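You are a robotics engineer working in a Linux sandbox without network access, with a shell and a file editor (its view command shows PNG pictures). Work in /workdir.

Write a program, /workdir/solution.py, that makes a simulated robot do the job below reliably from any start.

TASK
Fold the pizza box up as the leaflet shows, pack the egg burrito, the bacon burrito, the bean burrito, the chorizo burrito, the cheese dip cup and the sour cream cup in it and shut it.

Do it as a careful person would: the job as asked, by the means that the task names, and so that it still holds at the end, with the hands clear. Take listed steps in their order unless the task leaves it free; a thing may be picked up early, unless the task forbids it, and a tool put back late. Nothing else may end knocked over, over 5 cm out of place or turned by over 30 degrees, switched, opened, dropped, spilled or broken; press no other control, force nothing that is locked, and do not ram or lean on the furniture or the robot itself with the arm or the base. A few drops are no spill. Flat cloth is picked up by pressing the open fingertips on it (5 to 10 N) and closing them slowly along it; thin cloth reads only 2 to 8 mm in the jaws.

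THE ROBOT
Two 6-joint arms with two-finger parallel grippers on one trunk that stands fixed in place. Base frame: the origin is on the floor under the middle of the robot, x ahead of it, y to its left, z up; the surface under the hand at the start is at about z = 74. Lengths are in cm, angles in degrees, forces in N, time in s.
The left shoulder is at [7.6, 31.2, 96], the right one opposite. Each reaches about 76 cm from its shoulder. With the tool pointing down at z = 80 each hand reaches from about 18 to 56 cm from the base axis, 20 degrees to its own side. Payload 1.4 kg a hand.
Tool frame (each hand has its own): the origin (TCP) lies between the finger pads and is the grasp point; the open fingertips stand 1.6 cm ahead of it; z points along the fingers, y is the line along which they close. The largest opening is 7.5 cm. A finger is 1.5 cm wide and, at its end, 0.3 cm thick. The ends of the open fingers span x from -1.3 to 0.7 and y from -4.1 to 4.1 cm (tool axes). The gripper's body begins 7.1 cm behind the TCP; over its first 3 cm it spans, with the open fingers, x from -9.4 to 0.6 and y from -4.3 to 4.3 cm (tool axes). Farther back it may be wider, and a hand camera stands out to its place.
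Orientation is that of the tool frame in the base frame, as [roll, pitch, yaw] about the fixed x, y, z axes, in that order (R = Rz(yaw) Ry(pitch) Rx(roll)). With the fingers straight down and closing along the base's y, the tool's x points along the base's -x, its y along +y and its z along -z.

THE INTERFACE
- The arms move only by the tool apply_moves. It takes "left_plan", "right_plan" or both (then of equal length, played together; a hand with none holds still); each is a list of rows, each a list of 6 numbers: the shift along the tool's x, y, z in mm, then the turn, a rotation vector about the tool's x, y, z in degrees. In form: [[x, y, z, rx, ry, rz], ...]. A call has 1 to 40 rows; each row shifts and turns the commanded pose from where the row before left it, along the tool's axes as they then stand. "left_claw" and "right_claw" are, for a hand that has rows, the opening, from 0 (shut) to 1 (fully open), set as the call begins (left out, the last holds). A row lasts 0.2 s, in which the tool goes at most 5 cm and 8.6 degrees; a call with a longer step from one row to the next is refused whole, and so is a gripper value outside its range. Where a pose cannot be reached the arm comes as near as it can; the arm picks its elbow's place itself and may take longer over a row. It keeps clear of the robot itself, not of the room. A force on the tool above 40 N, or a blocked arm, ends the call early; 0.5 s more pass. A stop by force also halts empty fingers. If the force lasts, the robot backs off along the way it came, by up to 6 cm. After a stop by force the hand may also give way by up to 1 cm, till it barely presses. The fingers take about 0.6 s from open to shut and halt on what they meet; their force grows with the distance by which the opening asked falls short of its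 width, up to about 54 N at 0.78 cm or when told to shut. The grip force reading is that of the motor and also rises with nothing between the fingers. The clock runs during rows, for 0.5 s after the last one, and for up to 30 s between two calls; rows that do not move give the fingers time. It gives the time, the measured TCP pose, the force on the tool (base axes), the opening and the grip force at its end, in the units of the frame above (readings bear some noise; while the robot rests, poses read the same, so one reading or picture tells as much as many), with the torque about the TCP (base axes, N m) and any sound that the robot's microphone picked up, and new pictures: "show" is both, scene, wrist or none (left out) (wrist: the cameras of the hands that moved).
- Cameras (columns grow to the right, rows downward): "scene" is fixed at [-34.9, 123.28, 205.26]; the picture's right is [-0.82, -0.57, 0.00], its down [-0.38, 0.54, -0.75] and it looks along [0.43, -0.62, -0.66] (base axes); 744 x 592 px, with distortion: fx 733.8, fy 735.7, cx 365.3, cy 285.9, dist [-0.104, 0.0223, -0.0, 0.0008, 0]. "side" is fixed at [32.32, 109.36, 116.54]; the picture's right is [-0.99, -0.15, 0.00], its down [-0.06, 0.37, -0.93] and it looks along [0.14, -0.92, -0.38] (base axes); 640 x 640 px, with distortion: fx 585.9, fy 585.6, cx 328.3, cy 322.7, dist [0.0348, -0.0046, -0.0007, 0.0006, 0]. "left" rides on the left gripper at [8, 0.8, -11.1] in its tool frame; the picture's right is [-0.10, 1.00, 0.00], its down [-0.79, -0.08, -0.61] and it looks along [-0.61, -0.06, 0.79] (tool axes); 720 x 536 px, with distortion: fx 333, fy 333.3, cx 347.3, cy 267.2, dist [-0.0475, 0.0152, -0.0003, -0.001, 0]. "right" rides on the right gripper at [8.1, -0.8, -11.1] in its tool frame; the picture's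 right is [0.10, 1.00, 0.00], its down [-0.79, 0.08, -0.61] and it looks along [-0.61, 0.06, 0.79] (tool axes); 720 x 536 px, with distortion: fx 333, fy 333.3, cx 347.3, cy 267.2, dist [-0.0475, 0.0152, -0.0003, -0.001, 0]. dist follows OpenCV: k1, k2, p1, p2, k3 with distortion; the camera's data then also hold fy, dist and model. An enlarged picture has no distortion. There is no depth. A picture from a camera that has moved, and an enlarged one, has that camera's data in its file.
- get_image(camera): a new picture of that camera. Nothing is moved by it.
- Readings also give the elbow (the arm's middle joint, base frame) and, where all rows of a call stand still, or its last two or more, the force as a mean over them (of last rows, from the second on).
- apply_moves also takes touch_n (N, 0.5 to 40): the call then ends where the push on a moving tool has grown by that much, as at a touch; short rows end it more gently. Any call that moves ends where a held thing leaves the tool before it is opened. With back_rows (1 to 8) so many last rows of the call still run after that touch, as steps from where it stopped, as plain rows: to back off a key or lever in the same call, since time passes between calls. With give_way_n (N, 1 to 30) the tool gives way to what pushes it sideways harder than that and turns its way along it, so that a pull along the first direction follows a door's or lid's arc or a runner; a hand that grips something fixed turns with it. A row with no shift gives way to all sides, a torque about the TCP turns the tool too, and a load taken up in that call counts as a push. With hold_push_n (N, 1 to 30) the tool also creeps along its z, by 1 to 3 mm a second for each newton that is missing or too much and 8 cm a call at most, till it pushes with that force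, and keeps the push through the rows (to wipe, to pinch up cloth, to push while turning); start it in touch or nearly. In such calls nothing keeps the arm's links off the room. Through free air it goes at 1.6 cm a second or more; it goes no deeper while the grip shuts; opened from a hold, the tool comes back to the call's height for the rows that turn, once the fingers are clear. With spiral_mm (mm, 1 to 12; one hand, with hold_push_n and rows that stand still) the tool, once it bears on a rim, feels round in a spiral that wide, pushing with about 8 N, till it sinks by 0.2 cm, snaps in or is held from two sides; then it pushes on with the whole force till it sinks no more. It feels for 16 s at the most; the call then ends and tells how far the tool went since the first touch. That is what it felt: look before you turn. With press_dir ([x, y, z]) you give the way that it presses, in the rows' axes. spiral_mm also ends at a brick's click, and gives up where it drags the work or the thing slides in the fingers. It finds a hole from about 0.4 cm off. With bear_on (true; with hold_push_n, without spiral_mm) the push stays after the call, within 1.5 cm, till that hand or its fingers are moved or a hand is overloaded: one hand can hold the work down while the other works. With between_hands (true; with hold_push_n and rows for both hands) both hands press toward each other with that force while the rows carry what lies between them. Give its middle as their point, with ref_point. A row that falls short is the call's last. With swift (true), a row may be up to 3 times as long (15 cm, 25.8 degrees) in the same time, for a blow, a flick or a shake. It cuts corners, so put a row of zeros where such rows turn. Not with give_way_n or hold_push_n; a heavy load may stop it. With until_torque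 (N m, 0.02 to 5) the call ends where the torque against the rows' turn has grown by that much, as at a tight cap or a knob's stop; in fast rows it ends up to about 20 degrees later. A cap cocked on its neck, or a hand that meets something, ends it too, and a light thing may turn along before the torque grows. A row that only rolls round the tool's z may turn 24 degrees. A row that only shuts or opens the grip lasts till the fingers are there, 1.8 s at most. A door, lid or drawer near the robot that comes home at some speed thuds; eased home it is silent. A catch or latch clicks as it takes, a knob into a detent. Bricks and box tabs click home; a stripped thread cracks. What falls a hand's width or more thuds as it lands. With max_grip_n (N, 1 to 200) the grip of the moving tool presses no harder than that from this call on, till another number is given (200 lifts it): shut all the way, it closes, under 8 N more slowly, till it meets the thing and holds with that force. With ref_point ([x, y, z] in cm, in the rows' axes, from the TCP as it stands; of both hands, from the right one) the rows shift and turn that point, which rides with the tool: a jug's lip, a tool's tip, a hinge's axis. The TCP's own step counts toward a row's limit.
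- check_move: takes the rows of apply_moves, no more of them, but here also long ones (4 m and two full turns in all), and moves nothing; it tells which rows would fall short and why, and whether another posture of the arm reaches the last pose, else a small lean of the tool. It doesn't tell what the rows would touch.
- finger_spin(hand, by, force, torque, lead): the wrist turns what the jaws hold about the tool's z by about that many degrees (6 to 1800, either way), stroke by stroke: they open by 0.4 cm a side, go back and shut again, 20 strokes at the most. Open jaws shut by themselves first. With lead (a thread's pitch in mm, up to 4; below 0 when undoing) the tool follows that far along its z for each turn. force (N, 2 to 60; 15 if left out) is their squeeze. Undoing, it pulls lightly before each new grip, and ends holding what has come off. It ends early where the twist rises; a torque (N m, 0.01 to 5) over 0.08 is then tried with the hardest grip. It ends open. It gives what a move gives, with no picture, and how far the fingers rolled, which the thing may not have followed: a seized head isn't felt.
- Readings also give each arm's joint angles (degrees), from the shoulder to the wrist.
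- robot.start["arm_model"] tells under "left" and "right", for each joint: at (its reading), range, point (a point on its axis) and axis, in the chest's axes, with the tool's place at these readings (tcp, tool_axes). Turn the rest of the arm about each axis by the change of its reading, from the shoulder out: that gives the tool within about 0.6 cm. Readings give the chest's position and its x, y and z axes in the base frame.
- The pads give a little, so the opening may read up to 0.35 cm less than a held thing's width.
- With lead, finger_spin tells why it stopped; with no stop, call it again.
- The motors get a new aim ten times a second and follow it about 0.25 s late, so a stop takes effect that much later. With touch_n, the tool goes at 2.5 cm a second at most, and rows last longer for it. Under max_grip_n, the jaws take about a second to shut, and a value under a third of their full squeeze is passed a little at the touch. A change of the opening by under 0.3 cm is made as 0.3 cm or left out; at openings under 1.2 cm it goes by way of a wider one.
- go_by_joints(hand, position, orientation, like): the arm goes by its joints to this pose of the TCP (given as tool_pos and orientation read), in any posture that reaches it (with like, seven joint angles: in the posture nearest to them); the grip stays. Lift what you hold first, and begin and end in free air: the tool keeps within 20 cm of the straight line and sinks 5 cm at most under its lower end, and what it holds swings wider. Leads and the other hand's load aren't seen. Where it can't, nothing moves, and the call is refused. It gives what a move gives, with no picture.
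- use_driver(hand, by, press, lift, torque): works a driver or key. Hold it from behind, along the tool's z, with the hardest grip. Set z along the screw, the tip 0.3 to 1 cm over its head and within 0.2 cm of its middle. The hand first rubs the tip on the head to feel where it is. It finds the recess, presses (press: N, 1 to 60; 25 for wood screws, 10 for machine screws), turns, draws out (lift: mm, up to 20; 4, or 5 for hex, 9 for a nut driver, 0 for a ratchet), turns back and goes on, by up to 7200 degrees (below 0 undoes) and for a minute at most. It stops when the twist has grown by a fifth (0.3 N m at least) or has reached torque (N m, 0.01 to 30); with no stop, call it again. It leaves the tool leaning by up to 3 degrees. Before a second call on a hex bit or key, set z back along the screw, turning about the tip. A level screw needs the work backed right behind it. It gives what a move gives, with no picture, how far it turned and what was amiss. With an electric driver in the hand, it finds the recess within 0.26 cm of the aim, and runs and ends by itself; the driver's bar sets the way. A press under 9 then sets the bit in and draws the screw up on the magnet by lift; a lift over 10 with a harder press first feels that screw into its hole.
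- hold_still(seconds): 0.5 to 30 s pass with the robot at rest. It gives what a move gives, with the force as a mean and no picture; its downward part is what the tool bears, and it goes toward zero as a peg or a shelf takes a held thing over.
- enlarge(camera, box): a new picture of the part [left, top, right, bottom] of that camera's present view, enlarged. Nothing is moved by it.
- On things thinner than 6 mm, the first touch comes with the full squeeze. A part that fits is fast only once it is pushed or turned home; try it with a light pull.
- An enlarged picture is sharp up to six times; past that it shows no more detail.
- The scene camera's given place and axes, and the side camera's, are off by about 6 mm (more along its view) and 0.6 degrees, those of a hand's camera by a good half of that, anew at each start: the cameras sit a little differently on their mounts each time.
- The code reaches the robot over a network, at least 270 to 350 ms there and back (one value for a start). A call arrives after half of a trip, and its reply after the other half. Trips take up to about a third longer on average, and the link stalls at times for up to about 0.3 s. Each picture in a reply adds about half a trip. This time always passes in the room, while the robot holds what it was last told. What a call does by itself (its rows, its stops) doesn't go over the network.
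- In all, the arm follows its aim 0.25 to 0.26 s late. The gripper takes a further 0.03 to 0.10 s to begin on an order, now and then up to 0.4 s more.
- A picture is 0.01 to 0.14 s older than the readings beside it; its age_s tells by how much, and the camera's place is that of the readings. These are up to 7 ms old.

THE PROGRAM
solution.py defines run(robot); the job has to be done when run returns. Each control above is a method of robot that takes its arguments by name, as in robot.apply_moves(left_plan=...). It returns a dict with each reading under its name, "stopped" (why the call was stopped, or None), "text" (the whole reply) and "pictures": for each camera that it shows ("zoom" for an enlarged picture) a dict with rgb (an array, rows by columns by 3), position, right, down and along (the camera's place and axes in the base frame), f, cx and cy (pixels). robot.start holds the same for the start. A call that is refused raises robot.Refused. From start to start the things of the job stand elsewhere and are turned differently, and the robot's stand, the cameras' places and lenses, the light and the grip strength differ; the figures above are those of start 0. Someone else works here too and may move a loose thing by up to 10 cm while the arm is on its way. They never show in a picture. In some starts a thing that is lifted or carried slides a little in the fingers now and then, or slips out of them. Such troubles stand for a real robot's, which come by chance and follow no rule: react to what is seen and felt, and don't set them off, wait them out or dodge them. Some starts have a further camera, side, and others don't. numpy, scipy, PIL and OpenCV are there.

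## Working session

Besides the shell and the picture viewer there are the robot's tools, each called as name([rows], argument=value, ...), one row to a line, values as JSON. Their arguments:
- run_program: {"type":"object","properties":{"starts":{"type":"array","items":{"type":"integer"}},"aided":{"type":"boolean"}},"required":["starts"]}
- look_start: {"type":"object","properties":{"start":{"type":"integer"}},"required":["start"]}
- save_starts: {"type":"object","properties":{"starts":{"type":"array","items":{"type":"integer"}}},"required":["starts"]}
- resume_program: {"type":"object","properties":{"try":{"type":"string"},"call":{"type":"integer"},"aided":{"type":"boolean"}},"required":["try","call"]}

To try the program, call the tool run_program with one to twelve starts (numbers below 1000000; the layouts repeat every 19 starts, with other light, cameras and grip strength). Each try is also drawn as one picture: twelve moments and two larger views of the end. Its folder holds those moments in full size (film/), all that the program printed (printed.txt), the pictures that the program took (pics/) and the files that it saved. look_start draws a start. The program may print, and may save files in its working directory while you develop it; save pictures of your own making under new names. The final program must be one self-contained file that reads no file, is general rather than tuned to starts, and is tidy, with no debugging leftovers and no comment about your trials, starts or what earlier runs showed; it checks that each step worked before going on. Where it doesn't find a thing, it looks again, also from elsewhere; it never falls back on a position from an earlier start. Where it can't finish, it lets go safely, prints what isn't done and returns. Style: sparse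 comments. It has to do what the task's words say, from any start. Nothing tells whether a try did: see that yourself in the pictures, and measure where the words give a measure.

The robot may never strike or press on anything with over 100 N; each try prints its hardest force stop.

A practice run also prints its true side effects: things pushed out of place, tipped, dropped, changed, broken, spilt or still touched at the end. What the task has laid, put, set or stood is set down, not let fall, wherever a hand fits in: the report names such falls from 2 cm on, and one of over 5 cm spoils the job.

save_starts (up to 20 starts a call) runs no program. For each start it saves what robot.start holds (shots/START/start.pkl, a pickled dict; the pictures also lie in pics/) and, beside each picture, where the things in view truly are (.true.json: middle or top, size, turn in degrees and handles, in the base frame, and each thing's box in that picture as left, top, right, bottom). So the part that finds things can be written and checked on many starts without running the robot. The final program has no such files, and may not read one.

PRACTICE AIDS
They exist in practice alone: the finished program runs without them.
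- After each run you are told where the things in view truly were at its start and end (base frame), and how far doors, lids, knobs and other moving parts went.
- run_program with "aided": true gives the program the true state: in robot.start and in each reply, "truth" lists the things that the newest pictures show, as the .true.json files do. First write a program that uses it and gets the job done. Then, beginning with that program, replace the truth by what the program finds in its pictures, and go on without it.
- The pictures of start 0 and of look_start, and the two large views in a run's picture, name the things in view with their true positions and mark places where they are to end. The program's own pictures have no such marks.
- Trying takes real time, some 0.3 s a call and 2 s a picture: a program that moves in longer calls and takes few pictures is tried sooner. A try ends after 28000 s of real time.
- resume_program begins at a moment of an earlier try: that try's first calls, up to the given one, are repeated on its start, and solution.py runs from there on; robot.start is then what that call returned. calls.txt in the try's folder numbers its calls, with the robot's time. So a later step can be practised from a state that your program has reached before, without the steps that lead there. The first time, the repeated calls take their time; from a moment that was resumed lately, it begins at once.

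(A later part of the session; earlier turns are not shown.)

run_program(starts=[6], aided=true)

```text
start 6: the program ran to its end; ended at 3 s after 5 calls; force stops 0; side effects: none; picture: runs/002_start6/film.png
truly, at the start (base frame, cm): pizza box middle [29.0, -8.0, 74.1], turned 7.0 degrees; egg burrito middle [17.5, -52.7, 75.8], turned -59.0 degrees; pizza box inside top [29.0, -7.8, 74.3], turned 7.0 degrees; bacon burrito middle [26.5, -43.6, 75.8], turned -90.0 degrees; bean burrito middle [35.0, -46.8, 75.8], turned -120.0 degrees; chorizo burrito middle [50.9, -46.5, 75.8], turned 148.0 degrees; cheese dip cup middle [54.8, 23.5, 75.7], turned 149.0 degrees; sour cream cup middle [50.7, 36.2, 75.7], turned 74.0 degrees; pizza box lid flap middle [24.6, 30.6, 74.1], turned to 0.0 degrees (shut 90.0, open 0.0); pizza box right lid wing middle [37.8, 19.9, 74.1], turned to 0.0 degrees (shut 90.0, open 0.0); pizza box lid middle [26.0, 18.2, 74.1], turned to 0.0 degrees (shut 90.0, open 0.0); pizza box left lid wing middle [14.1, 17.2, 74.1], turned to 0.0 degrees (shut 90.0, open 0.0); pizza box right back ear middle [40.3, 6.7, 74.1], turned to 0.0 degrees (shut 90.0, open 0.0); pizza box back wall middle [27.5, 5.4, 74.1], turned to -0.0 degrees (shut 90.0, open 0.0); pizza box inner wall middle [31.2, -27.4, 74.1], turned to -0.0 degrees (shut 90.0, open 0.0); pizza box left back ear middle [14.7, 3.8, 74.1], turned to 0.0 degrees (shut 90.0, open 0.0)
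truly, at the end (base frame, cm): pizza box middle [29.0, -8.0, 74.1], turned 7.0 degrees; egg burrito middle [17.5, -52.7, 75.8], turned -59.0 degrees; pizza box inside top [29.0, -7.8, 74.3], turned 7.0 degrees; bacon burrito middle [26.5, -43.6, 75.8], turned -90.0 degrees; bean burrito middle [35.0, -46.8, 75.8], turned -120.0 degrees; chorizo burrito middle [50.9, -46.5, 75.8], turned 148.0 degrees; cheese dip cup middle [54.8, 23.5, 75.7], turned 149.0 degrees; sour cream cup middle [50.7, 36.2, 75.7], turned 74.0 degrees; pizza box lid flap middle [24.6, 30.6, 74.1], turned to 0.0 degrees (shut 90.0, open 0.0); pizza box right lid wing middle [37.8, 19.9, 74.1], turned to 0.0 degrees (shut 90.0, open 0.0); pizza box lid middle [26.0, 18.2, 74.1], turned to 0.0 degrees (shut 90.0, open 0.0); pizza box left lid wing middle [14.1, 17.2, 74.1], turned to 0.0 degrees (shut 90.0, open 0.0); pizza box right back ear middle [40.3, 6.7, 74.1], turned to 0.0 degrees (shut 90.0, open 0.0); pizza box back wall middle [27.5, 5.4, 74.1], turned to -0.0 degrees (shut 90.0, open 0.0); pizza box inner wall middle [31.2, -27.4, 74.1], turned to -0.0 degrees (shut 90.0, open 0.0); pizza box left back ear middle [14.7, 3.8, 74.1], turned to 0.0 degrees (shut 90.0, open 0.0)
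truly, parts that move: pizza box lid flap turns from 90 (shut) to 0 (open) degrees: 0 at the start, 0 to 0 on the way, 0 at the end; pizza box right lid wing turns from 90 (shut) to 0 (open) degrees: 0 at the start, 0 to 0 on the way, 0 at the end; pizza box lid turns from 90 (shut) to 0 (open) degrees: 0 at the start, 0 to 0 on the way, 0 at the end; pizza box left lid wing turns from 90 (shut) to 0 (open) degrees: 0 at the start, 0 to 0 on the way, 0 at the end; pizza box right back ear turns from 90 (shut) to 0 (open) degrees: 0 at the start, 0 to 0 on the way, 0 at the end; pizza box back wall turns from 90 (shut) to 0 (open) degrees: -0 at the start, -0 to -0 on the way, -0 at the end; pizza box inner wall turns from 90 (shut) to 0 (open) degrees: -0 at the start, -0 to -0 on the way, -0 at the end; pizza box left back ear turns from 90 (shut) to 0 (open) degrees: 0 at the start, 0 to 0 on the way, 0 at the end
e': 'egg burrito', 'centre': [17.5, -52.7, 75.8], 'size': [11.2, 4.2, 3.6], 'yaw': -59.0, 'tilt': 0, 'foot_top_z': [74.0, 77.6]}
{'name': 'pizza box inside', 'top': [29.0, -7.8, 74.3], 'size': [17.6, 17.6], 'yaw': 7.0}
{'name': 'bacon burrito', 'centre': [26.5, -43.6, 75.8], 'size': [11.2, 4.2, 3.6], 'yaw': -90.0, 'tilt': 0, 'foot_top_z': [74.0, 77.6]}
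{'name': 'bean burrito', 'centre': [35.0, -46.8, 75.8], 'size': [11.2, 4.2, 3.6], 'yaw': -120.0, 'tilt': 0, 'foot_top_z': [74.0, 77.6]}
{'name': 'chorizo burrito', 'centre': [50.9, -46.5, 75.8], 'size': [11.2, 4.2, 3.6], 'yaw': 148.0, 'tilt': 0, 'foot_top_z': [74.0, 77.6]}
{'name': 'cheese dip cup', 'centre': [54.8, 23.5, 75.7], 'size': [4.4, 4.4, 3.5], 'yaw': 149.0, 'tilt': 0, 'foot_top_z': [74.0, 77.5]}
{'name': 'sour cream cup', 'centre': [50.7, 36.2, 75.7], 'size': [4.4, 4.4, 3.5], 'yaw': 74.0, 'tilt': 0, 'foot_top_z': [74.0, 77.5]}
{'name': 'pizza box lid flap', 'centre': [24.6, 30.6, 74.1], 'handles': [[24.4, 32.1, 74.1]], 'moves': 'turns', 'axis': [0.99, 0.11, 0.0], 'pivot': [24.9, 28.3, 74.1], 'now': 0.0, 'shut_open': [90.0, 0.0]}
{'name': 'pizza box right lid wing', 'centre': [37.8, 19.9, 74.1], 'handles': [[39.3, 21.4, 74.1]], 'moves': 'turns', 'axis': [0.11, -0.99, 0.0], 'pivot': [35.6, 19.3, 74.1], 'now': 0.0, 'shut_open': [90.0, 0.0]}
{'name': 'pizza box lid', 'centre': [26.0, 18.2, 74.1], 'moves': 'turns', 'axis': [0.99, 0.11, 0.0], 'pivot': [27.2, 8.1, 74.1], 'now': 0.0, 'shut_open': [90.0, 0.0]}
{'name': 'pizza box left lid wing', 'centre': [14.1, 17.2, 74.1], 'handles': [[12.3, 18.3, 74.1]], 'moves': 'turns', 'axis': [-0.11, 0.99, 0.0], 'pivot': [16.4, 17.1, 74.1], 'now': 0.0, 'shut_open': [90.0, 0.0]}
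{'name': 'pizza box right back ear', 'centre': [40.3, 6.7, 74.1], 'handles': [[39.6, 8.9, 74.1]], 'moves': 'turns', 'axis': [0.99, 0.11, 0.0], 'pivot': [40.7, 3.8, 74.1], 'now': 0.0, 'shut_open': [90.0, 0.0]}
{'name': 'pizza box back wall', 'centre': [27.5, 5.4, 74.1], 'moves': 'turns', 'axis': [0.99, 0.11, 0.0], 'pivot': [27.8, 2.6, 74.1], 'now': -0.0, 'shut_open': [90.0, 0.0]}
{'name': 'pizza box inner wall', 'centre': [31.2, -27.4, 74.1], 'handles': [[31.4, -29.3, 74.1]], 'moves': 'turns', 'axis': [-0.99, -0.11, 0.0], 'pivot': [30.9, -24.7, 74.1], 'now': -0.0, 'shut_open': [90.0, 0.0]}
{'name': 'pizza box left back ear', 'centre': [14.7, 3.8, 74.1], 'handles': [[15.5, 6.1, 74.1]], 'moves': 'turns', 'axis': [0.99, 0.11, 0.0], 'pivot': [14.9, 0.8, 74.1], 'now': 0.0, 'shut_open': [90.0, 0.0]}
```

```bash
cd /workdir; ls -R runs/002_start6; head -c 1500 runs/002_start6/printed.txt; cat runs/002_start6/calls.txt
```

```text
runs/002_start6:
calls.txt
film
film.png
pics
printed.txt
solution.py

runs/002_start6/film:
00_0s.png
01_0s.png
02_0s.png
03_0s.png
04_0s.png
05_0s.png
06_3s.png
07_3s.png
08_3s.png
09_3s.png
10_3s.png
11_3s.png

runs/002_start6/pics:
000_left.json
000_left.png
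000_right.json
000_right.png
000_scene.json
000_scene.png
000_side.json
000_side.png
001_zoom.json
001_zoom.png
002_zoom.json
002_zoom.png
003_zoom.json
003_zoom.png
004_zoom.json
004_zoom.png
005_zoom.json
005_zoom.png
(592, 744, 3)
3.04 times; it has an f, cx and cy of its own {'position': array([  1.06,  -1.29, 147.48]), 'right': array([-0.2227, -0.9749,  0.    ]), 'down': array([-0.9086,  0.2075, -0.3624]), 'along': array([ 0.3533, -0.0807, -0.932 ]), 'f': 1096.5, 'cx': 437.8, 'cy': 784.9, 'age_s': 0.09, 'rgb': (590, 744, 3)}
['Refused', 'start']
dict_keys(['stopped', 'text', 't', 'left_tool_pos', 'left_orientation', 'left_contact_force', 'left_wrist_torque', 'left_gripper_width', 'left_gripper_force', 'left_joint angles', 'left_elbow', 'right_tool_pos', 'right_orientation', 'right_contact_force', 'right_wrist_torque', 'right_gripper_width', 'right_gripper_force', 'right_joint angles', 'right_elbow', 'chest position', 'chest axes', 'head pan, tilt', 'truth', 'pictures', 'arm_model'])
{'name': 'pizza box', 'centre': [29.0, -8.0, 74.1], 'size': [20.3, 21.3, 0.3], 'yaw': 7.0, 'tilt': 0, 'foot_top_z': [74.0, 74.3]}
{'name': 'egg burrito', 'centre': [17.5, -52.7, 75.8], 'size': [11.2, 4.2, 3.6], 'yaw': -59.0, 'tilt': 0, 'foot_top_z': [74.0, 77.6]}
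{'name': 'pizza box inside', 'top': [29.0, -7.8, 74.3], 'size': [17.6, 17.6], 'yaw': 7.0}
{'name': 'bacon burrito', 'centre': [26.5, -43.6, 75.8], 'size': [11.2, 4.2, 3.6], 'yaw': -90.0, 'tilt': 0, 'foot_top_z': [74.0, 77.6]}
{'name': 'bean burrito', 'centre': [35.0, -46.8, 75.8], 'size': [11.2, 4.2, 3.6], 'yaw': -120.0, 'tilt': 0, 'foot_top_z': [74.0, 77.6]}
{'name': 'chorizo burrito', 'centre': [50.9, -46.5, 75.8], 'size': [11.2, 4.2, 3.6], 'yaw':1 0.3 s enlarge
2 0.9 s enlarge
3 1.5 s enlarge
4 2.1 s enlarge
5 2.7 s enlarge
```

```bash
cd /workdir; python3 -c "
import cv2,numpy as np
ims=[cv2.resize(cv2.imread(f'runs/002_start6/pics/00{i}_zoom.png'),(744,600)) for i in (2,3,4,5)]
cv2.imwrite('/tmp/a.png',np.vstack([np.hstack(ims[:2]),np.hstack(ims[2:])]))
"
```

```text
(no output)
```

View /tmp/a.png

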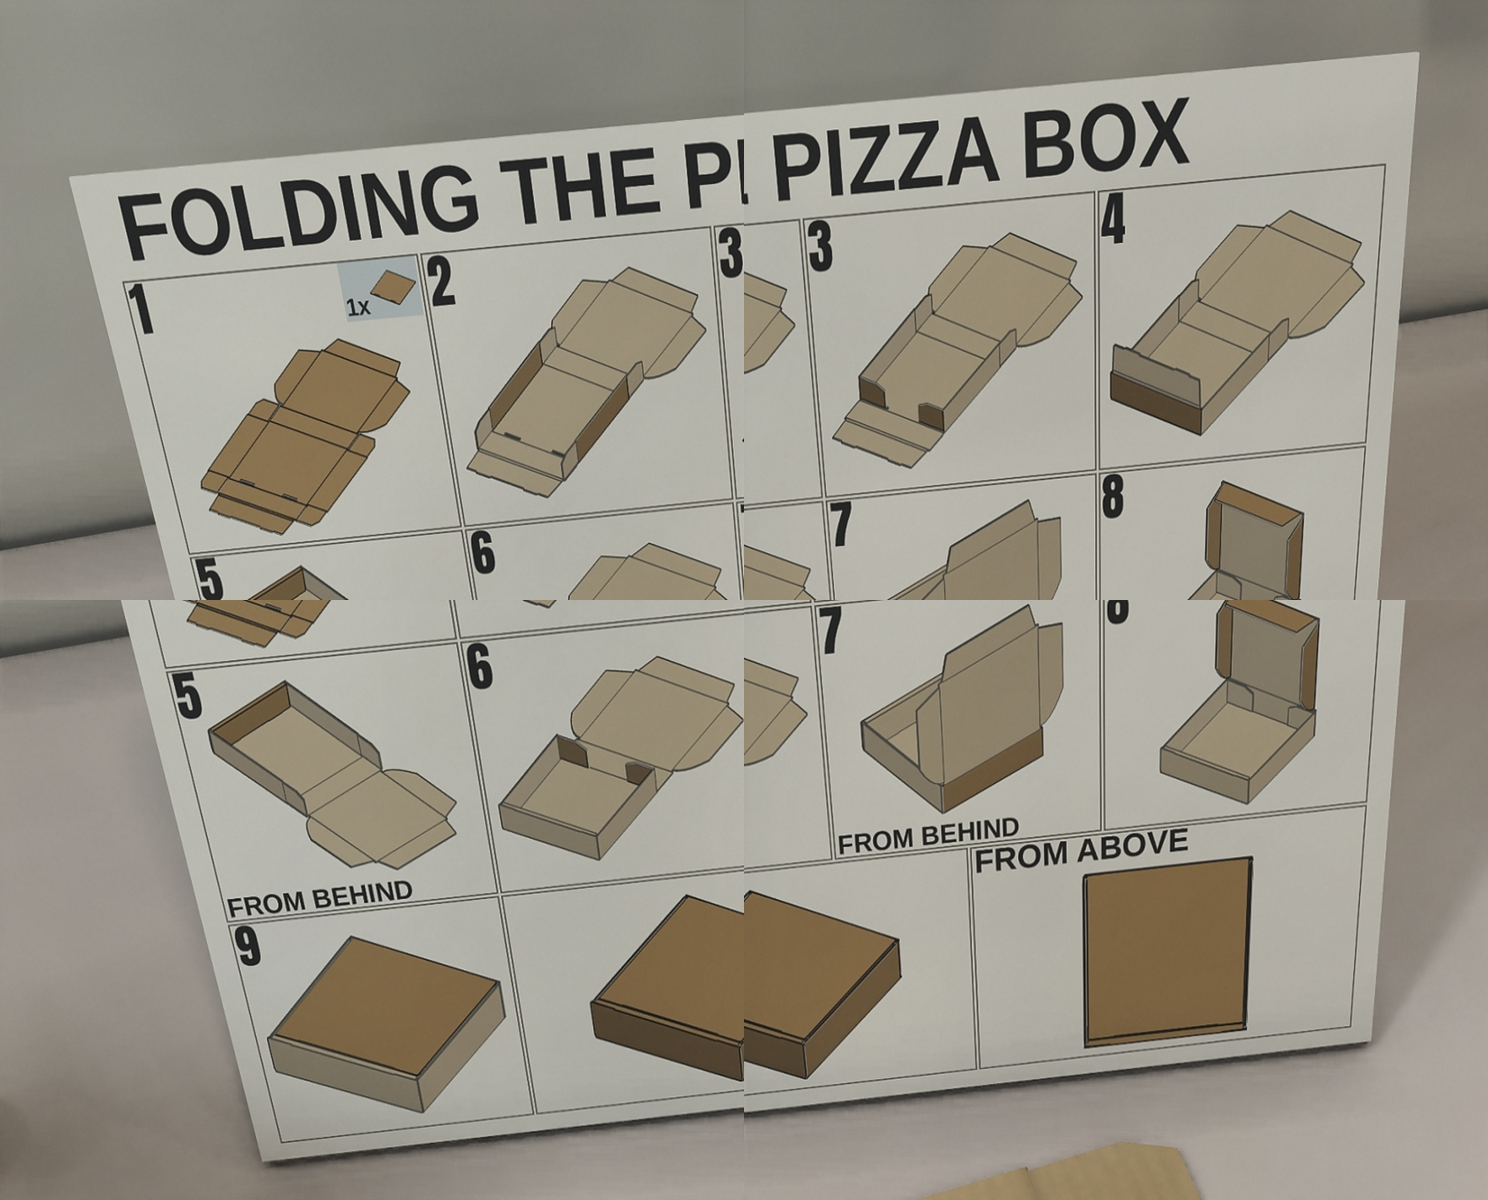

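```bash
cd /workdir; python3 -c "
import json,pickle,glob
import numpy as np
from collections import defaultdict
D=defaultdict(lambda: defaultdict(list))
for i in range(19):
    T={}
    for f in glob.glob(f'shots/{i}/pics/*.true.json'):
        for t in json.load(open(f))['things']: T[t['name']]=t
    b=T['pizza box']; c=np.array(b['centre']); 
    far=[t for n,t in T.items() if n in ('pizza box lid flap','pizza box lid')]
    if not far: continue
    d=np.array(far[0]['pivot'])-c
    a=np.arctan2(d[1],d[0])-np.pi/2
    R=np.array([[np.cos(a),-np.sin(a),0],[np.sin(a),np.cos(a),0],[0,0,1]])
    for n,t in T.items():
        if not n.startswith('pizza'): continue
        for k in ('centre','pivot','top'):
            if k in t: D[n][k].append(R.T@(np.array(t[k])-c))
        if 'handles' in t: D[n]['handle'].append(R.T@(np.array(t['handles'][0])-c))
        if 'axis' in t: D[n]['axis'].append(R.T@np.array(t['axis']))
        if 'shut_open' in t: D[n]['so'].append(t['shut_open'])
for n,d in D.items():
    print(n,len(list(d.values())[0]))
    for k,v in d.items(): print('    ',k,np.round(np.mean(v,0),2), np.round(np.std(v,0),2))
"
```

```text
pizza box 17
     centre [0. 0. 0.] [0. 0. 0.]
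pizza box inside 17
     top [-0.01  0.17  0.2 ] [0.03 0.05 0.  ]
pizza box left lid wing 14
     centre [-11.89  26.7    0.  ] [0.03 0.04 0.  ]
     pivot [-9.7  26.33  0.  ] [0.03 0.05 0.  ]
     handle [-13.59  27.98   0.  ] [0.05 0.04 0.  ]
     axis [0. 1. 0.] [0. 0. 0.]
     so [90.  0.] [0. 0.]
pizza box lid flap 13
     centre [ 0.   38.78  0.  ] [0.03 0.03 0.  ]
     pivot [1.000e-02 3.647e+01 0.000e+00] [0.02 0.04 0.  ]
     handle [1.000e-02 4.037e+01 0.000e+00] [0.06 0.04 0.  ]
     axis [1. 0. 0.] [0. 0. 0.]
     so [90.  0.] [0. 0.]
pizza box lid 17
     centre [-1.000e-02  2.635e+01  0.000e+00] [0.04 0.04 0.  ]
     pivot [1.000e-02 1.616e+01 0.000e+00] [0.02 0.04 0.  ]
     axis [1. 0. 0.] [0. 0. 0.]
     so [90.  0.] [0. 0.]
pizza box left back ear 12
     centre [-12.9   13.27   0.  ] [0.03 0.04 0.  ]
     pivot [-12.97  10.33   0.  ] [0.05 0.04 0.  ]
     handle [-11.82  15.53   0.  ] [0.03 0.03 0.  ]
     axis [ 1. -0.  0.] [0. 0. 0.]
     so [90.  0.] [0. 0.]
pizza box back wall 13
     centre [-0.   13.43  0.  ] [0.04 0.04 0.  ]
     pivot [-1.000e-02  1.066e+01  0.000e+00] [0.03 0.04 0.  ]
     axis [ 1. -0.  0.] [0. 0. 0.]
     so [90.  0.] [0. 0.]
pizza box right lid wing 15
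     centre [11.89 26.69  0.  ] [0.04 0.05 0.  ]
     pivot [ 9.7  26.33  0.  ] [0.04 0.04 0.  ]
     handle [13.6  27.97  0.  ] [0.05 0.05 0.  ]
     axis [ 0. -1.  0.] [0. 0. 0.]
     so [90.  0.] [0. 0.]
pizza box right back ear 8
     centre [12.9  13.24  0.  ] [0.01 0.06 0.  ]
     pivot [12.98 10.3   0.  ] [0.03 0.05 0.  ]
     handle [12.46 15.49  0.  ] [0.03 0.05 0.  ]
     axis [ 1. -0.  0.] [0. 0. 0.]
     so [90.  0.] [0. 0.]
pizza box right side 1
     centre [12.93 -0.07  0.  ] [0. 0. 0.]
     pivot [10.11 -0.02  0.  ] [0. 0. 0.]
     axis [ 0. -1.  0.] [0. 0. 0.]
     so [90.  0.] [0. 0.]
pizza box left side 6
     centre [-12.93   0.02   0.  ] [0.02 0.04 0.  ]
     pivot [-1.015e+01 -1.000e-02  0.000e+00] [0.04 0.04 0.  ]
     axis [-0.  1.  0.] [0. 0. 0.]
     so [90.  0.] [0. 0.]
pizza box front wall 6
     centre [ -0.02 -13.4    0.  ] [0.04 0.04 0.  ]
     pivot [ -0.   -10.65   0.  ] [0.04 0.04 0.  ]
     axis [-1. -0.  0.] [0. 0. 0.]
     so [90.  0.] [0. 0.]
pizza box inner wall 10
     centre [ 1.000e-02 -1.955e+01  1.000e-02] [0.05 0.04 0.03]
     pivot [-3.000e-02 -1.683e+01  1.000e-02] [0.04 0.03 0.03]
     handle [-2.000e-02 -2.146e+01  1.000e-02] [0.06 0.04 0.03]
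     axis [-1. -0.  0.] [0. 0. 0.]
     so [90.  0.] [0. 0.]
pizza box left front ear 8
     centre [-12.9  -13.23   0.  ] [0.05 0.05 0.  ]
     pivot [-12.98 -10.31   0.  ] [0.05 0.05 0.  ]
     handle [-11.82 -15.51   0.  ] [0.04 0.04 0.  ]
     axis [-1. -0.  0.] [0. 0. 0.]
     so [90.  0.] [0. 0.]
pizza box wall top 7
     centre [-1.000e-02 -1.651e+01  1.000e-02] [0.05 0.03 0.03]
     pivot [-0.000e+00 -1.612e+01  1.000e-02] [0.06 0.04 0.03]
     axis [-1. -0.  0.] [0. 0. 0.]
     so [90.  0.] [0. 0.]
```

```bash
mkdir -p /workdir/dev; cd /workdir/dev; cat > kin.py <<'EOF'
import numpy as np, pickle
from scipy.spatial.transform import Rotation as Rot
from scipy.optimize import least_squares
S=pickle.load(open('/workdir/shots/0/start.pkl','rb'))
M=S['arm_model']
def fk(side,q,allj=False):
    m=M[side]; R=np.eye(3); t=np.array([0,0,96.0]); pts=[]
    for i in range(7):
        p=np.array(m['point'][i]); a=np.array(m['axis'][i])
        pts.append(R@p+t)
        Ri=Rot.from_rotvec(a*np.radians(q[i]-m['at'][i])).as_matrix()
        t=t+R@(p-Ri@p); R=R@Ri
    P=R@np.array(m['tcp'])+t; A=R@np.array(m['tool_axes']).T
    return (P,A,pts) if allj else (P,A)
if __name__=='__main__':
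    for side in ('left','right'):
        for q in ([0,0,0,90,0,90,0],[0,0,0,90,90,90,0],[10,0,0,90,90,90,0],[0,10,0,90,90,90,0],[0,0,0,100,90,90,0],[0,0,0,90,90,100,0],[0,0,0,90,90,90,10]):
            P,A,pts=fk(side,q,True)
            print(side,q,np.round(P,2),np.round(A.T,2).tolist()); print('     ',np.round(pts,2).tolist())
    s=pickle.load(open('/workdir/shots/7/start.pkl','rb'))
    for side in ('left','right'):
        print(fk(side,s[side+'_joint angles'])[0], s[side+'_tool_pos'])
EOF
python3 kin.py
```

```text
left [0, 0, 0, 90, 0, 90, 0] [ 56.53  30.   124.  ] [[-0.0, -0.0, -1.0], [-0.0, 1.0, -0.0], [1.0, 0.0, -0.0]]
      [[6.0, 30.0, 91.91], [7.99, 30.0, 96.0], [7.99, 30.0, 96.0], [8.0, 29.99, 122.4], [32.5, 30.0, 128.4], [39.89, 30.0, 132.35], [43.43, 30.0, 128.4]]
left [0, 0, 0, 90, 90, 90, 0] [ 28.1   30.   104.37] [[-1.0, -0.0, 0.0], [-0.0, 1.0, 0.0], [-0.0, -0.0, -1.0]]
      [[6.0, 30.0, 91.91], [7.99, 30.0, 96.0], [7.99, 30.0, 96.0], [8.0, 29.99, 122.4], [32.5, 30.0, 128.4], [36.45, 30.0, 121.0], [32.5, 30.0, 117.47]]
left [10, 0, 0, 90, 90, 90, 0] [ 27.77  26.16 104.37] [[-0.98, 0.17, 0.0], [0.17, 0.98, 0.0], [-0.0, 0.0, -1.0]]
      [[6.0, 30.0, 91.91], [7.96, 29.65, 96.0], [7.96, 29.65, 96.0], [7.97, 29.65, 122.4], [32.1, 25.4, 128.4], [35.99, 24.71, 121.0], [32.1, 25.4, 117.47]]
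left [0, 10, 0, 90, 90, 90, 0] [ 29.25  30.   100.75] [[-0.98, -0.0, 0.17], [-0.0, 1.0, 0.0], [-0.17, -0.0, -0.98]]
      [[6.0, 30.0, 91.91], [7.99, 30.0, 96.0], [7.99, 30.0, 96.0], [12.59, 29.99, 122.0], [37.75, 30.0, 123.65], [40.36, 30.0, 115.68], [35.86, 30.0, 112.88]]
left [0, 0, 0, 100, 90, 90, 0] [ 24.67  30.   101.15] [[-0.98, -0.0, 0.17], [-0.0, 1.0, 0.0], [-0.17, -0.0, -0.98]]
      [[6.0, 30.0, 91.91], [7.99, 30.0, 96.0], [7.99, 30.0, 96.0], [8.0, 29.99, 122.4], [33.17, 30.0, 124.05], [35.78, 30.0, 116.08], [31.27, 30.0, 113.29]]
left [0, 0, 0, 90, 90, 100, 0] [ 28.1   32.89 104.62] [[-1.0, -0.0, 0.0], [-0.0, 0.98, 0.17], [-0.0, 0.17, -0.98]]
      [[6.0, 30.0, 91.91], [7.99, 30.0, 96.0], [7.99, 30.0, 96.0], [8.0, 29.99, 122.4], [32.5, 30.0, 128.4], [36.45, 30.0, 121.0], [32.5, 30.62, 117.52]]
left [0, 0, 0, 90, 90, 90, 10] [ 28.17  29.23 104.37] [[-0.98, -0.17, 0.0], [-0.17, 0.98, 0.0], [-0.0, -0.0, -1.0]]
      [[6.0, 30.0, 91.91], [7.99, 30.0, 96.0], [7.99, 30.0, 96.0], [8.0, 29.99, 122.4], [32.5, 30.0, 128.4], [36.45, 30.0, 121.0], [32.5, 30.0, 117.47]]
right [0, 0, 0, 90, 0, 90, 0] [ 56.53 -29.99 124.  ] [[-0.0, -0.0, -1.0], [-0.0, 1.0, -0.0], [1.0, 0.0, -0.0]]
      [[6.0, -30.0, 91.91], [8.0, -30.0, 96.0], [8.0, -30.0, 96.0], [8.0, -30.0, 122.4], [32.5, -29.99, 128.4], [39.9, -30.0, 132.35], [43.43, -30.0, 128.4]]
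right [0, 0, 0, 90, 90, 90, 0] [ 28.1  -29.99 104.37] [[-1.0, -0.0, -0.0], [-0.0, 1.0, 0.0], [0.0, 0.0, -1.0]]
      [[6.0, -30.0, 91.91], [8.0, -30.0, 96.0], [8.0, -30.0, 96.0], [8.0, -30.0, 122.4], [32.5, -29.99, 128.4], [36.45, -30.0, 121.0], [32.5, -30.0, 117.47]]
right [10, 0, 0, 90, 90, 90, 0] [ 27.76 -26.16 104.37] [[-0.98, -0.17, -0.0], [-0.17, 0.98, 0.0], [0.0, 0.0, -1.0]]
      [[6.0, -30.0, 91.91], [7.97, -29.65, 96.0], [7.97, -29.65, 96.0], [7.97, -29.65, 122.4], [32.1, -25.39, 128.4], [35.99, -24.71, 121.0], [32.1, -25.4, 117.47]]
right [0, 10, 0, 90, 90, 90, 0] [ 29.25 -29.99 100.75] [[-0.98, -0.0, 0.17], [-0.0, 1.0, 0.0], [-0.17, 0.0, -0.98]]
      [[6.0, -30.0, 91.91], [8.0, -30.0, 96.0], [8.0, -30.0, 96.0], [12.59, -30.0, 122.0], [37.76, -29.99, 123.65], [40.36, -30.0, 115.68], [35.86, -30.0, 112.89]]
right [0, 0, 0, 100, 90, 90, 0] [ 24.67 -29.99 101.15] [[-0.98, -0.0, 0.17], [-0.0, 1.0, 0.0], [-0.17, 0.0, -0.98]]
      [[6.0, -30.0, 91.91], [8.0, -30.0, 96.0], [8.0, -30.0, 96.0], [8.0, -30.0, 122.4], [33.17, -29.99, 124.06], [35.78, -30.0, 116.08], [31.27, -30.0, 113.29]]
right [0, 0, 0, 90, 90, 100, 0] [ 28.1  -32.88 104.62] [[-1.0, -0.0, -0.0], [-0.0, 0.98, -0.17], [0.0, -0.17, -0.98]]
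      [[6.0, -30.0, 91.91], [8.0, -30.0, 96.0], [8.0, -30.0, 96.0], [8.0, -30.0, 122.4], [32.5, -29.99, 128.4], [36.45, -30.0, 121.0], [32.5, -30.61, 117.52]]
right [0, 0, 0, 90, 90, 90, 10] [ 28.17 -29.23 104.37] [[-0.98, 0.17, -0.0], [0.17, 0.98, 0.0], [0.0, 0.0, -1.0]]
      [[6.0, -30.0, 91.91], [8.0, -30.0, 96.0], [8.0, -30.0, 96.0], [8.0, -30.0, 122.4], [32.5, -29.99, 128.4], [36.45, -30.0, 121.0], [32.5, -30.0, 117.47]]
[27.10742605  5.39898804 95.28042746] [27.1, 5.4, 95.26]
[ 35.83388356 -26.55267946  95.18854518] [35.82, -26.59, 95.19]
```

```bash
cd /workdir/dev; cat > lib0.py <<'EOF'
import numpy as np, pickle, math
from scipy.spatial.transform import Rotation as Rot

def rotv(v): return Rot.from_rotvec(np.radians(np.asarray(v, float))).as_matrix()
def Rz(a): return rotv([0, 0, a])
def Ry(a): return rotv([0, a, 0])
def Rx(a): return rotv([a, 0, 0])
def unit(v):
    v = np.asarray(v, float); return v / np.linalg.norm(v)
def frame(z, y=None, x=None):
    z = unit(z)
    if y is not None:
        x = unit(np.cross(y, z))
    else:
        x = unit(np.asarray(x, float) - z * np.dot(x, z))
    return np.column_stack([x, np.cross(z, x), z])
DOWN = np.diag([-1., 1, -1])
LO = np.array([-148, -88, 2, -88, 2, -118.]); HI = np.array([173, 118, 175, 88, 178, 118.])
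def ik(side, p, R):
    sg = 1 if side == 'left' else -1
    w = np.asarray(p) - 4.4 * R[:, 0] - 16.63 * R[:, 2]
    d = w[:2] - [6, 30 * sg]
    az = math.atan2(d[1], d[0])
    Rl = Rz(-math.degrees(az)) @ R
    z = Rl[:, 2]
    yaw = math.asin(np.clip(z[1], -1, 1))
    pitch = math.atan2(-z[2], z[0])
    R0 = Ry(math.degrees(pitch)) @ Rz(math.degrees(yaw)) @ np.array([[0, 0, 1.], [0, 1, 0], [-1, 0, 0]])
    E = R0.T @ Rl
    roll = math.atan2(E[1, 0], E[0, 0])
    r = np.hypot(*d) - 2 - 7.4 * math.cos(pitch); h = w[2] - 96 + 7.4 * math.sin(pitch)
    L1, L2 = 26.4, math.hypot(24.5, 6); D = math.hypot(r, h)
    slack = L1 + L2 - D
    c = np.clip((L1 ** 2 + D ** 2 - L2 ** 2) / (2 * L1 * D), -1, 1)
    a1 = math.atan2(h, r) + math.acos(c)
    e = np.array([L1 * math.cos(a1), L1 * math.sin(a1)])
    a2 = math.atan2(h - e[1], r - e[0]) - math.atan2(6, 24.5)
    q2 = 90 - math.degrees(a1); q4 = 90 - math.degrees(a2) - q2
    q5 = math.degrees(pitch) + math.degrees(a2)
    q = np.array([-sg * math.degrees(az), q2, q4, q5, 90 + sg * math.degrees(yaw), -sg * math.degrees(roll)])
    return q, min(slack * 4, (q - LO).min(), (HI - q).min())

class Bot:
    def __init__(s, robot):
        s.r = robot; s.last = robot.start; s.cmd = {}; s.n = 0
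        for h in ('left', 'right'): s.cmd[h] = s.meas(h)
        s.truth = {t['name']: t for t in robot.start.get('truth', [])}
    def meas(s, h):
        return np.array(s.last[h + '_tool_pos']), Rot.from_euler('xyz', s.last[h + '_orientation'], degrees=True).as_matrix()
    def rows(s, h, way, v, w):
        p, R = s.cmd[h]; out = []
        for (p1, R1, *k) in way:
            p1 = np.asarray(p1, float)
            rv = Rot.from_matrix(R.T @ R1).as_rotvec()
            n = k[0] if k else max(1, math.ceil(max(np.linalg.norm(p1 - p) / v, np.degrees(np.linalg.norm(rv)) / w)))
            for i in range(1, n + 1):
                out.append((p + (p1 - p) * i / n, R @ Rot.from_rotvec(rv * i / n).as_matrix()))
            p, R = p1, R1
        return out
    def go(s, left=None, right=None, v=3.0, w=7.0, lc=None, rc=None, show=None, tag='', **kw):
        P = {h: s.rows(h, way, v, w) for h, way in (('left', left), ('right', right)) if way is not None}
        n = max(len(x) for x in P.values())
        for h in P: P[h] += [P[h][-1]] * (n - len(P[h]))
        for i in range(0, n, 40):
            a = dict(kw)
            for h in P:
                p, R = s.cmd[h]; rows = []
                for p1, R1 in P[h][i:i + 40]:
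                    rows.append([*(R.T @ (p1 - p) * 10), *np.degrees(Rot.from_matrix(R.T @ R1).as_rotvec())]); p, R = p1, R1
                a[h + '_plan'] = [[round(float(x), 4) for x in r] for r in rows]; s.cmd[h] = (p, R)
                c = lc if h == 'left' else rc
                if c is not None: a[h + '_claw'] = c
            if show and i + 40 >= n: a['show'] = show
            s.take(s.r.apply_moves(**a))
            if s.last['stopped']: break
        s.report(P, tag)
        return s.last
    def take(s, r):
        s.n += 1
        if 'left_tool_pos' in r: s.last = r
        for t in r.get('truth', []) or []: s.truth[t['name']] = t
        return r
    def report(s, hs, tag):
        for h in hs:
            p, R = s.meas(h); pc, Rc = s.cmd[h]
            print(f"#{s.n} {tag} {h[0]} t={s.last['t']} p={np.round(p,2)} err={np.round(p-pc,2)} rot={np.round(np.degrees(Rot.from_matrix(R@Rc.T).as_rotvec()),1)} F={s.last[h+'_contact_force']} w={s.last[h+'_gripper_width']} {s.last['stopped'] or ''}")
    def pic(s, cam): return s.take(s.r.get_image(camera=cam))['pictures'][cam]
    def zoom(s, cam, box): return s.take(s.r.enlarge(camera=cam, box=[int(x) for x in box]))['pictures']['zoom']
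    def zoom_at(s, cam, P, rad):
        c = s.r.start['pictures'][cam]; d = np.asarray(P) - c['position']; z = d @ c['along']
        u = c['cx'] + c['f'] * (d @ c['right']) / z; v = c['cy'] + c['f'] * (d @ c['down']) / z; k = c['f'] * rad / z
        H, W = c['rgb'].shape[:2]
        return s.zoom(cam, [max(0, u - k), max(0, v - k * .8), min(W, u + k), min(H, v + k * .8)])
    def angles(s):
        print('   ', {n[10:]: t['now'] for n, t in s.truth.items() if 'now' in t}, s.truth['pizza box']['centre'], s.truth['pizza box']['yaw'], s.truth['pizza box']['tilt'])
EOF
python3 -c "
from lib0 import *
from kin import fk
for side in ('left','right'):
  for q in ([10,20,0,80,60,110,30],[-30,50,0,60,20,60,-70]):
    P,A=fk(side,q); print(q, np.round(ik(side,P,A)[0],1))
"
cat > /workdir/solution.py <<'EOF'
import sys; sys.path.insert(0,'/workdir/dev')
from lib0 import *
def run(robot):
    b=Bot(robot)
    r=b.go(left=[([40,12,92],Rz(-10)@DOWN)], right=[([40,-15,92],Rz(10)@DOWN)],show='both')
    print(r['text']); print(r.keys())
    b.go(left=[([40,12,92],Rz(-10)@DOWN)], right=[([40,-15,92],Rz(10)@DOWN)])
    # right looks at the left gripper
    Rr=frame([0.3,1,0.35],x=[0,0,-1])
    print(ik('right',[38,-6,98],Rr))
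    b.go(right=[([38,-8,98],Rr)],show='both')
    b.go(left=[([40,12,92],Rz(-10)@DOWN,4)],lc=0,show='both')
    b.pic('right')
    b.go(left=[([40,12,92],Rz(-90)@DOWN)],lc=0,show='both')
    b.pic('right')
    b.go(left=[([40,12,92],Rz(-90)@DOWN,4)],lc=1,show='both')
    b.pic('right')
    b.zoom_at('side',[40,12,97],12)
    b.go(left=[([40,12,92],Rz(0)@DOWN)],lc=1,show='both')
    b.zoom_at('side',[40,12,97],12)
    b.go(right=[([35,-25,98],DOWN)])
    # top view of blank
    Rl=Ry(-0)@DOWN
    for P,Rl in (([40,12,100],Ry(15)@DOWN),([38,35,100],Ry(15)@DOWN),([40,0,88],Ry(15)@DOWN)):
        print(ik('left',P,Rl))
        b.go(left=[(P,Rl)],show='both')
EOF
```

```text
[10, 20, 0, 80, 60, 110, 30] [ 10.  20.  80.  60. 110.  30.]
[-30, 50, 0, 60, 20, 60, -70] [-30.  50.  60.  20.  60. -70.]
[10, 20, 0, 80, 60, 110, 30] [ 10.  20.  80.  60. 110.  30.]
[-30, 50, 0, 60, 20, 60, -70] [-30.  50.  60.  20.  60. -70.]
```

run_program(starts=[0], aided=true)

```text
start 0: the program ran to its end; ended at 38 s after 16 calls; force stops 0; side effects: none; picture: runs/003_start0/film.png
truly, at the start (base frame, cm): pizza box middle [45.6, 11.3, 74.1], turned 0.0 degrees; egg burrito middle [49.9, -29.0, 75.8], turned -33.0 degrees; pizza box inside top [45.6, 11.4, 74.3], turned 0.0 degrees; bacon burrito middle [32.6, -22.5, 75.8], turned 73.0 degrees; bean burrito middle [68.9, -12.2, 75.8], turned -152.0 degrees; chorizo burrito middle [71.0, -28.6, 75.8], turned 102.0 degrees; cheese dip cup middle [69.0, 49.9, 75.7], turned 141.0 degrees; sour cream cup middle [44.1, 62.6, 75.7], turned -166.0 degrees; pizza box left lid wing middle [33.6, 37.9, 74.1], turned to 0.0 degrees (shut 90.0, open 0.0); pizza box lid flap middle [45.4, 50.1, 74.1], turned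 to 0.0 degrees (shut 90.0, open 0.0); pizza box lid middle [45.5, 37.6, 74.1], turned to 0.0 degrees (shut 90.0, open 0.0); pizza box left back ear middle [32.6, 24.5, 74.1], turned to 0.0 degrees (shut 90.0, open 0.0); pizza box back wall middle [45.5, 24.7, 74.1], turned to -0.0 degrees (shut 90.0, open 0.0); pizza box right lid wing middle [57.4, 38.0, 74.1], turned to 0.0 degrees (shut 90.0, open 0.0)
truly, at the end (base frame, cm): pizza box middle [45.6, 11.3, 74.1], turned 0.0 degrees; egg burrito middle [49.9, -29.0, 75.8], turned -33.0 degrees; pizza box inside top [45.6, 11.4, 74.3], turned 0.0 degrees; bacon burrito middle [32.6, -22.5, 75.8], turned 73.0 degrees; bean burrito middle [68.9, -12.2, 75.8], turned -152.0 degrees; chorizo burrito middle [71.0, -28.6, 75.8], turned 102.0 degrees; cheese dip cup middle [69.0, 49.9, 75.7], turned 141.0 degrees; sour cream cup middle [44.1, 62.6, 75.7], turned -166.0 degrees; pizza box front wall middle [45.6, -2.2, 74.1], turned to -0.0 degrees (shut 90.0, open 0.0); pizza box wall top middle [45.7, -5.2, 74.1], turned to -0.0 degrees (shut 90.0, open 0.0); pizza box inner wall middle [45.7, -8.3, 74.1], turned to -0.0 degrees (shut 90.0, open 0.0); pizza box left front ear middle [32.7, -2.0, 74.1], turned to -0.0 degrees (shut 90.0, open 0.0); pizza box left side middle [32.7, 11.2, 74.1], turned to 0.0 degrees (shut 90.0, open 0.0); pizza box right front ear middle [58.5, -1.9, 74.1], turned to -0.0 degrees (shut 90.0, open 0.0); pizza box right side middle [58.5, 11.3, 74.1], turned to 0.0 degrees (shut 90.0, open 0.0); pizza box back wall middle [45.5, 24.7, 74.1], turned to -0.0 degrees (shut 90.0, open 0.0)
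truly, parts that move: pizza box left lid wing turns from 90 (shut) to 0 (open) degrees: 0 at the start, 0 to 0 on the way, 0 at the end; pizza box lid flap turns from 90 (shut) to 0 (open) degrees: 0 at the start, 0 to 0 on the way, 0 at the end; pizza box lid turns from 90 (shut) to 0 (open) degrees: 0 at the start, 0 to 0 on the way, 0 at the end; pizza box left back ear turns from 90 (shut) to 0 (open) degrees: 0 at the start, 0 to 0 on the way, 0 at the end; pizza box back wall turns from 90 (shut) to 0 (open) degrees: -0 at the start, -0 to -0 on the way, -0 at the end; pizza box right lid wing turns from 90 (shut) to 0 (open) degrees: 0 at the start, 0 to 0 on the way, 0 at the end; pizza box left side turns from 90 (shut) to 0 (open) degrees: 0 at the start, 0 to 0 on the way, 0 at the end; pizza box inner wall turns from 90 (shut) to 0 (open) degrees: -0 at the start, -0 to -0 on the way, -0 at the end
t_elbow: [20.79, -23.99, 118.39]
left joints allow a turn about the tool's z of: [140.0, -100.0]
right joints allow a turn about the tool's z of: [110.0, -130.0]
chest position: [-0.0, 0.0, 96.02]
chest axes: [[1.0, 0.0, 0.0], [0.0, 1.0, 0.0], [0.0, 0.0, 1.0]]
dict_keys(['stopped', 'text', 't', 'left_tool_pos', 'left_orientation', 'left_contact_force', 'left_wrist_torque', 'left_gripper_width', 'left_gripper_force', 'left_joint angles', 'left_elbow', 'right_tool_pos', 'right_orientation', 'right_contact_force', 'right_wrist_torque', 'right_gripper_width', 'right_gripper_force', 'right_joint angles', 'right_elbow', "left joints allow a turn about the tool's z of", "right joints allow a turn about the tool's z of", 'chest position', 'chest axes', 'truth', 'pictures'])
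#2  l t=5.3 p=[40.16 11.99 92.14] err=[ 0.16 -0.01  0.14] rot=[-0.8 -0.4  0.1] F=[-2.7, 1.9, -0.9] w=7.5 
#2  r t=5.3 p=[ 40.03 -15.14  92.09] err=[ 0.03 -0.14  0.09] rot=[ 0.3 -0.6  0.1] F=[-2.2, -1.8, -0.8] w=7.5 
(array([  15.60097791,   34.66815327,  148.08260012, -124.85371933,
         36.7336597 ,   26.69281099]), np.float64(-36.85371932827863))
#3  r t=9.6 p=[38.42 -8.72 97.63] err=[ 0.42 -0.72 -0.37] rot=[-10.   10.   -5.8] F=[-0.8, 0.6, 0.8] w=7.5 
#4  l t=12.2 p=[40.18 11.93 92.14] err=[ 0.18 -0.07  0.14] rot=[-0.8 -0.4 -0. ] F=[-1.6, 1.3, 0.0] w=0.0 
#6  l t=16.5 p=[39.94 12.06 91.53] err=[-0.06  0.06 -0.47] rot=[0.4 0.8 0.6] F=[4.2, -2.4, 0.9] w=0.0 
#8  l t=19.4 p=[39.94 12.05 91.47] err=[-0.06  0.05 -0.53] rot=[0.5 0.9 0.3] F=[2.8, -0.5, 0.5] w=7.5 
#11  l t=24.2 p=[39.85 11.8  91.72] err=[-0.15 -0.2  -0.28] rot=[ 0.1  0.6 -1. ] F=[1.6, -1.8, 0.4] w=7.5 
#13  r t=29.3 p=[ 34.27 -23.69 100.69] err=[-0.73  1.31  2.69] rot=[-4.2  3.1 -0.8] F=[-2.7, -0.9, -1.9] w=7.5 
(array([ 22.92785828,  60.40931081,  13.76078511, 119.69238517,
        84.21311297,  22.22377651]), np.float64(-31.692385169724233))
#14  l t=30.6 p=[39.83 12.1  95.43] err=[-0.17  0.1  -4.57] rot=[  0.1 -10.3  -0.2] F=[-7.3, 2.5, -2.0] w=7.5 
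(array([ -7.02862292,  37.48470618,  54.54810718, 102.85949021,
        91.81488581,  -6.79140421]), np.float64(-14.859490209806722))
#15  l t=33.3 p=[37.99 34.8  94.37] err=[-0.01 -0.2  -5.63] rot=[-0.6 -8.1  0.2] F=[0.8, -0.6, -0.7] w=7.5 
(array([ 35.18317536,  74.67558929,  13.76078511, 103.91630878,
        81.42351383,  34.25333734]), np.float64(-15.9163087798062))
#16  l t=37.1 p=[42.2   0.11 83.81] err=[ 2.2   0.11 -4.19] rot=[ -0.1 -10.2  -0.3] F=[-6.8, 4.0, 0.5] w=7.5
```

```bash
cd /workdir; ls runs/003_start0/pics | grep png | tr '\n' ' '; cat > dev/mont.py <<'EOF'
import sys,cv2,numpy as np,glob
# usage: mont.py run cols width names...
run=sys.argv[1]; cols=int(sys.argv[2]); W=int(sys.argv[3])
d=glob.glob(f'/workdir/runs/{run}_*')[0]
fs=[]
for n in sys.argv[4:]:
    fs+=sorted(glob.glob(f'{d}/pics/{n}*.png')) or sorted(glob.glob(f'{d}/{n}*.png')) or sorted(glob.glob(f'{d}/{n}*.jpg'))
H=int(W*0.77); ims=[]
for f in fs:
    im=cv2.imread(f); s=min(W/im.shape[1],H/im.shape[0]); im=cv2.resize(im,None,fx=s,fy=s,interpolation=cv2.INTER_AREA)
    c=np.zeros((H,W,3),np.uint8); c[:im.shape[0],:im.shape[1]]=im[:H,:W]
    cv2.putText(c,f.split('/')[-1][:-4],(4,16),0,0.55,(0,0,255),2); ims.append(c)
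while len(ims)%cols: ims.append(ims[0]*0)
cv2.imwrite('/tmp/a.png',np.vstack([np.hstack(ims[i:i+cols]) for i in range(0,len(ims),cols)]))
EOF
python3 dev/mont.py 003 3 600 005_right 007_right 009_right 010_zoom 012_zoom 014_left
```

```text
000_left.png 000_right.png 000_scene.png 000_side.png 001_left.png 001_right.png 001_scene.png 003_right.png 003_scene.png 004_left.png 004_scene.png 005_right.png 006_left.png 006_scene.png 007_right.png 008_left.png 008_scene.png 009_right.png 010_zoom.png 011_left.png 011_scene.png 012_zoom.png 015_left.png 015_scene.png 016_left.png 016_scene.png 017_left.png 017_scene.png 
```

View /tmp/a.png

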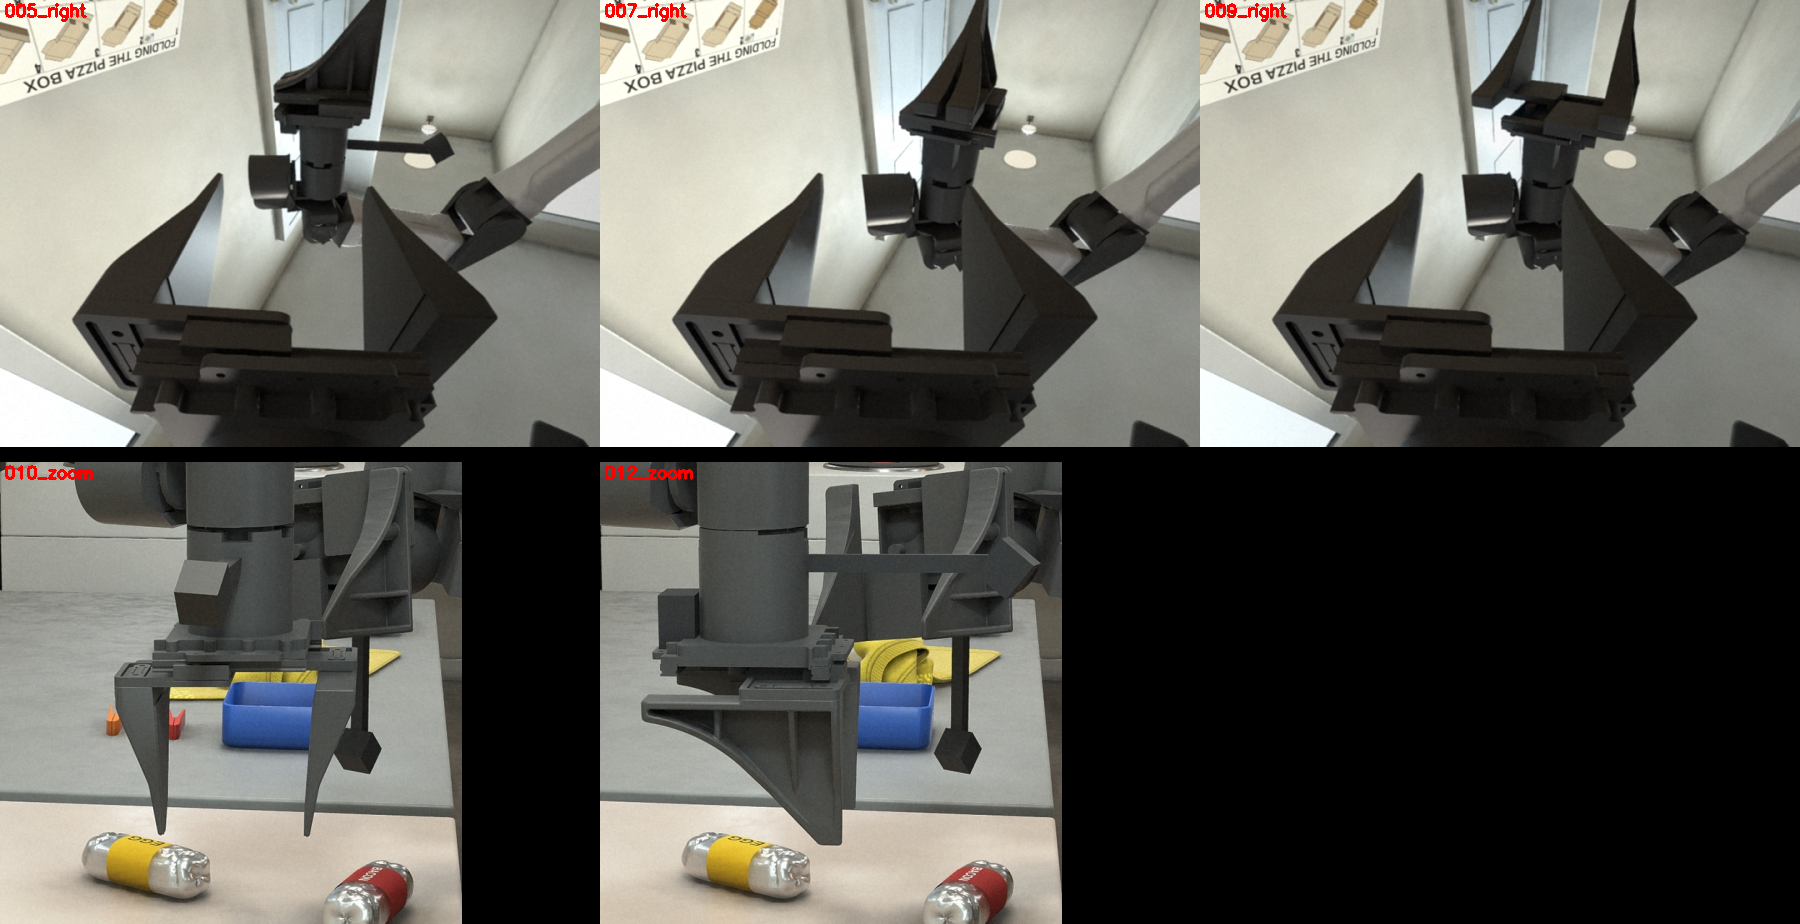

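```bash
cd /workdir; python3 dev/mont.py 003 2 800 001_left 015_left 016_left 017_left
```

```text
(no output)
```

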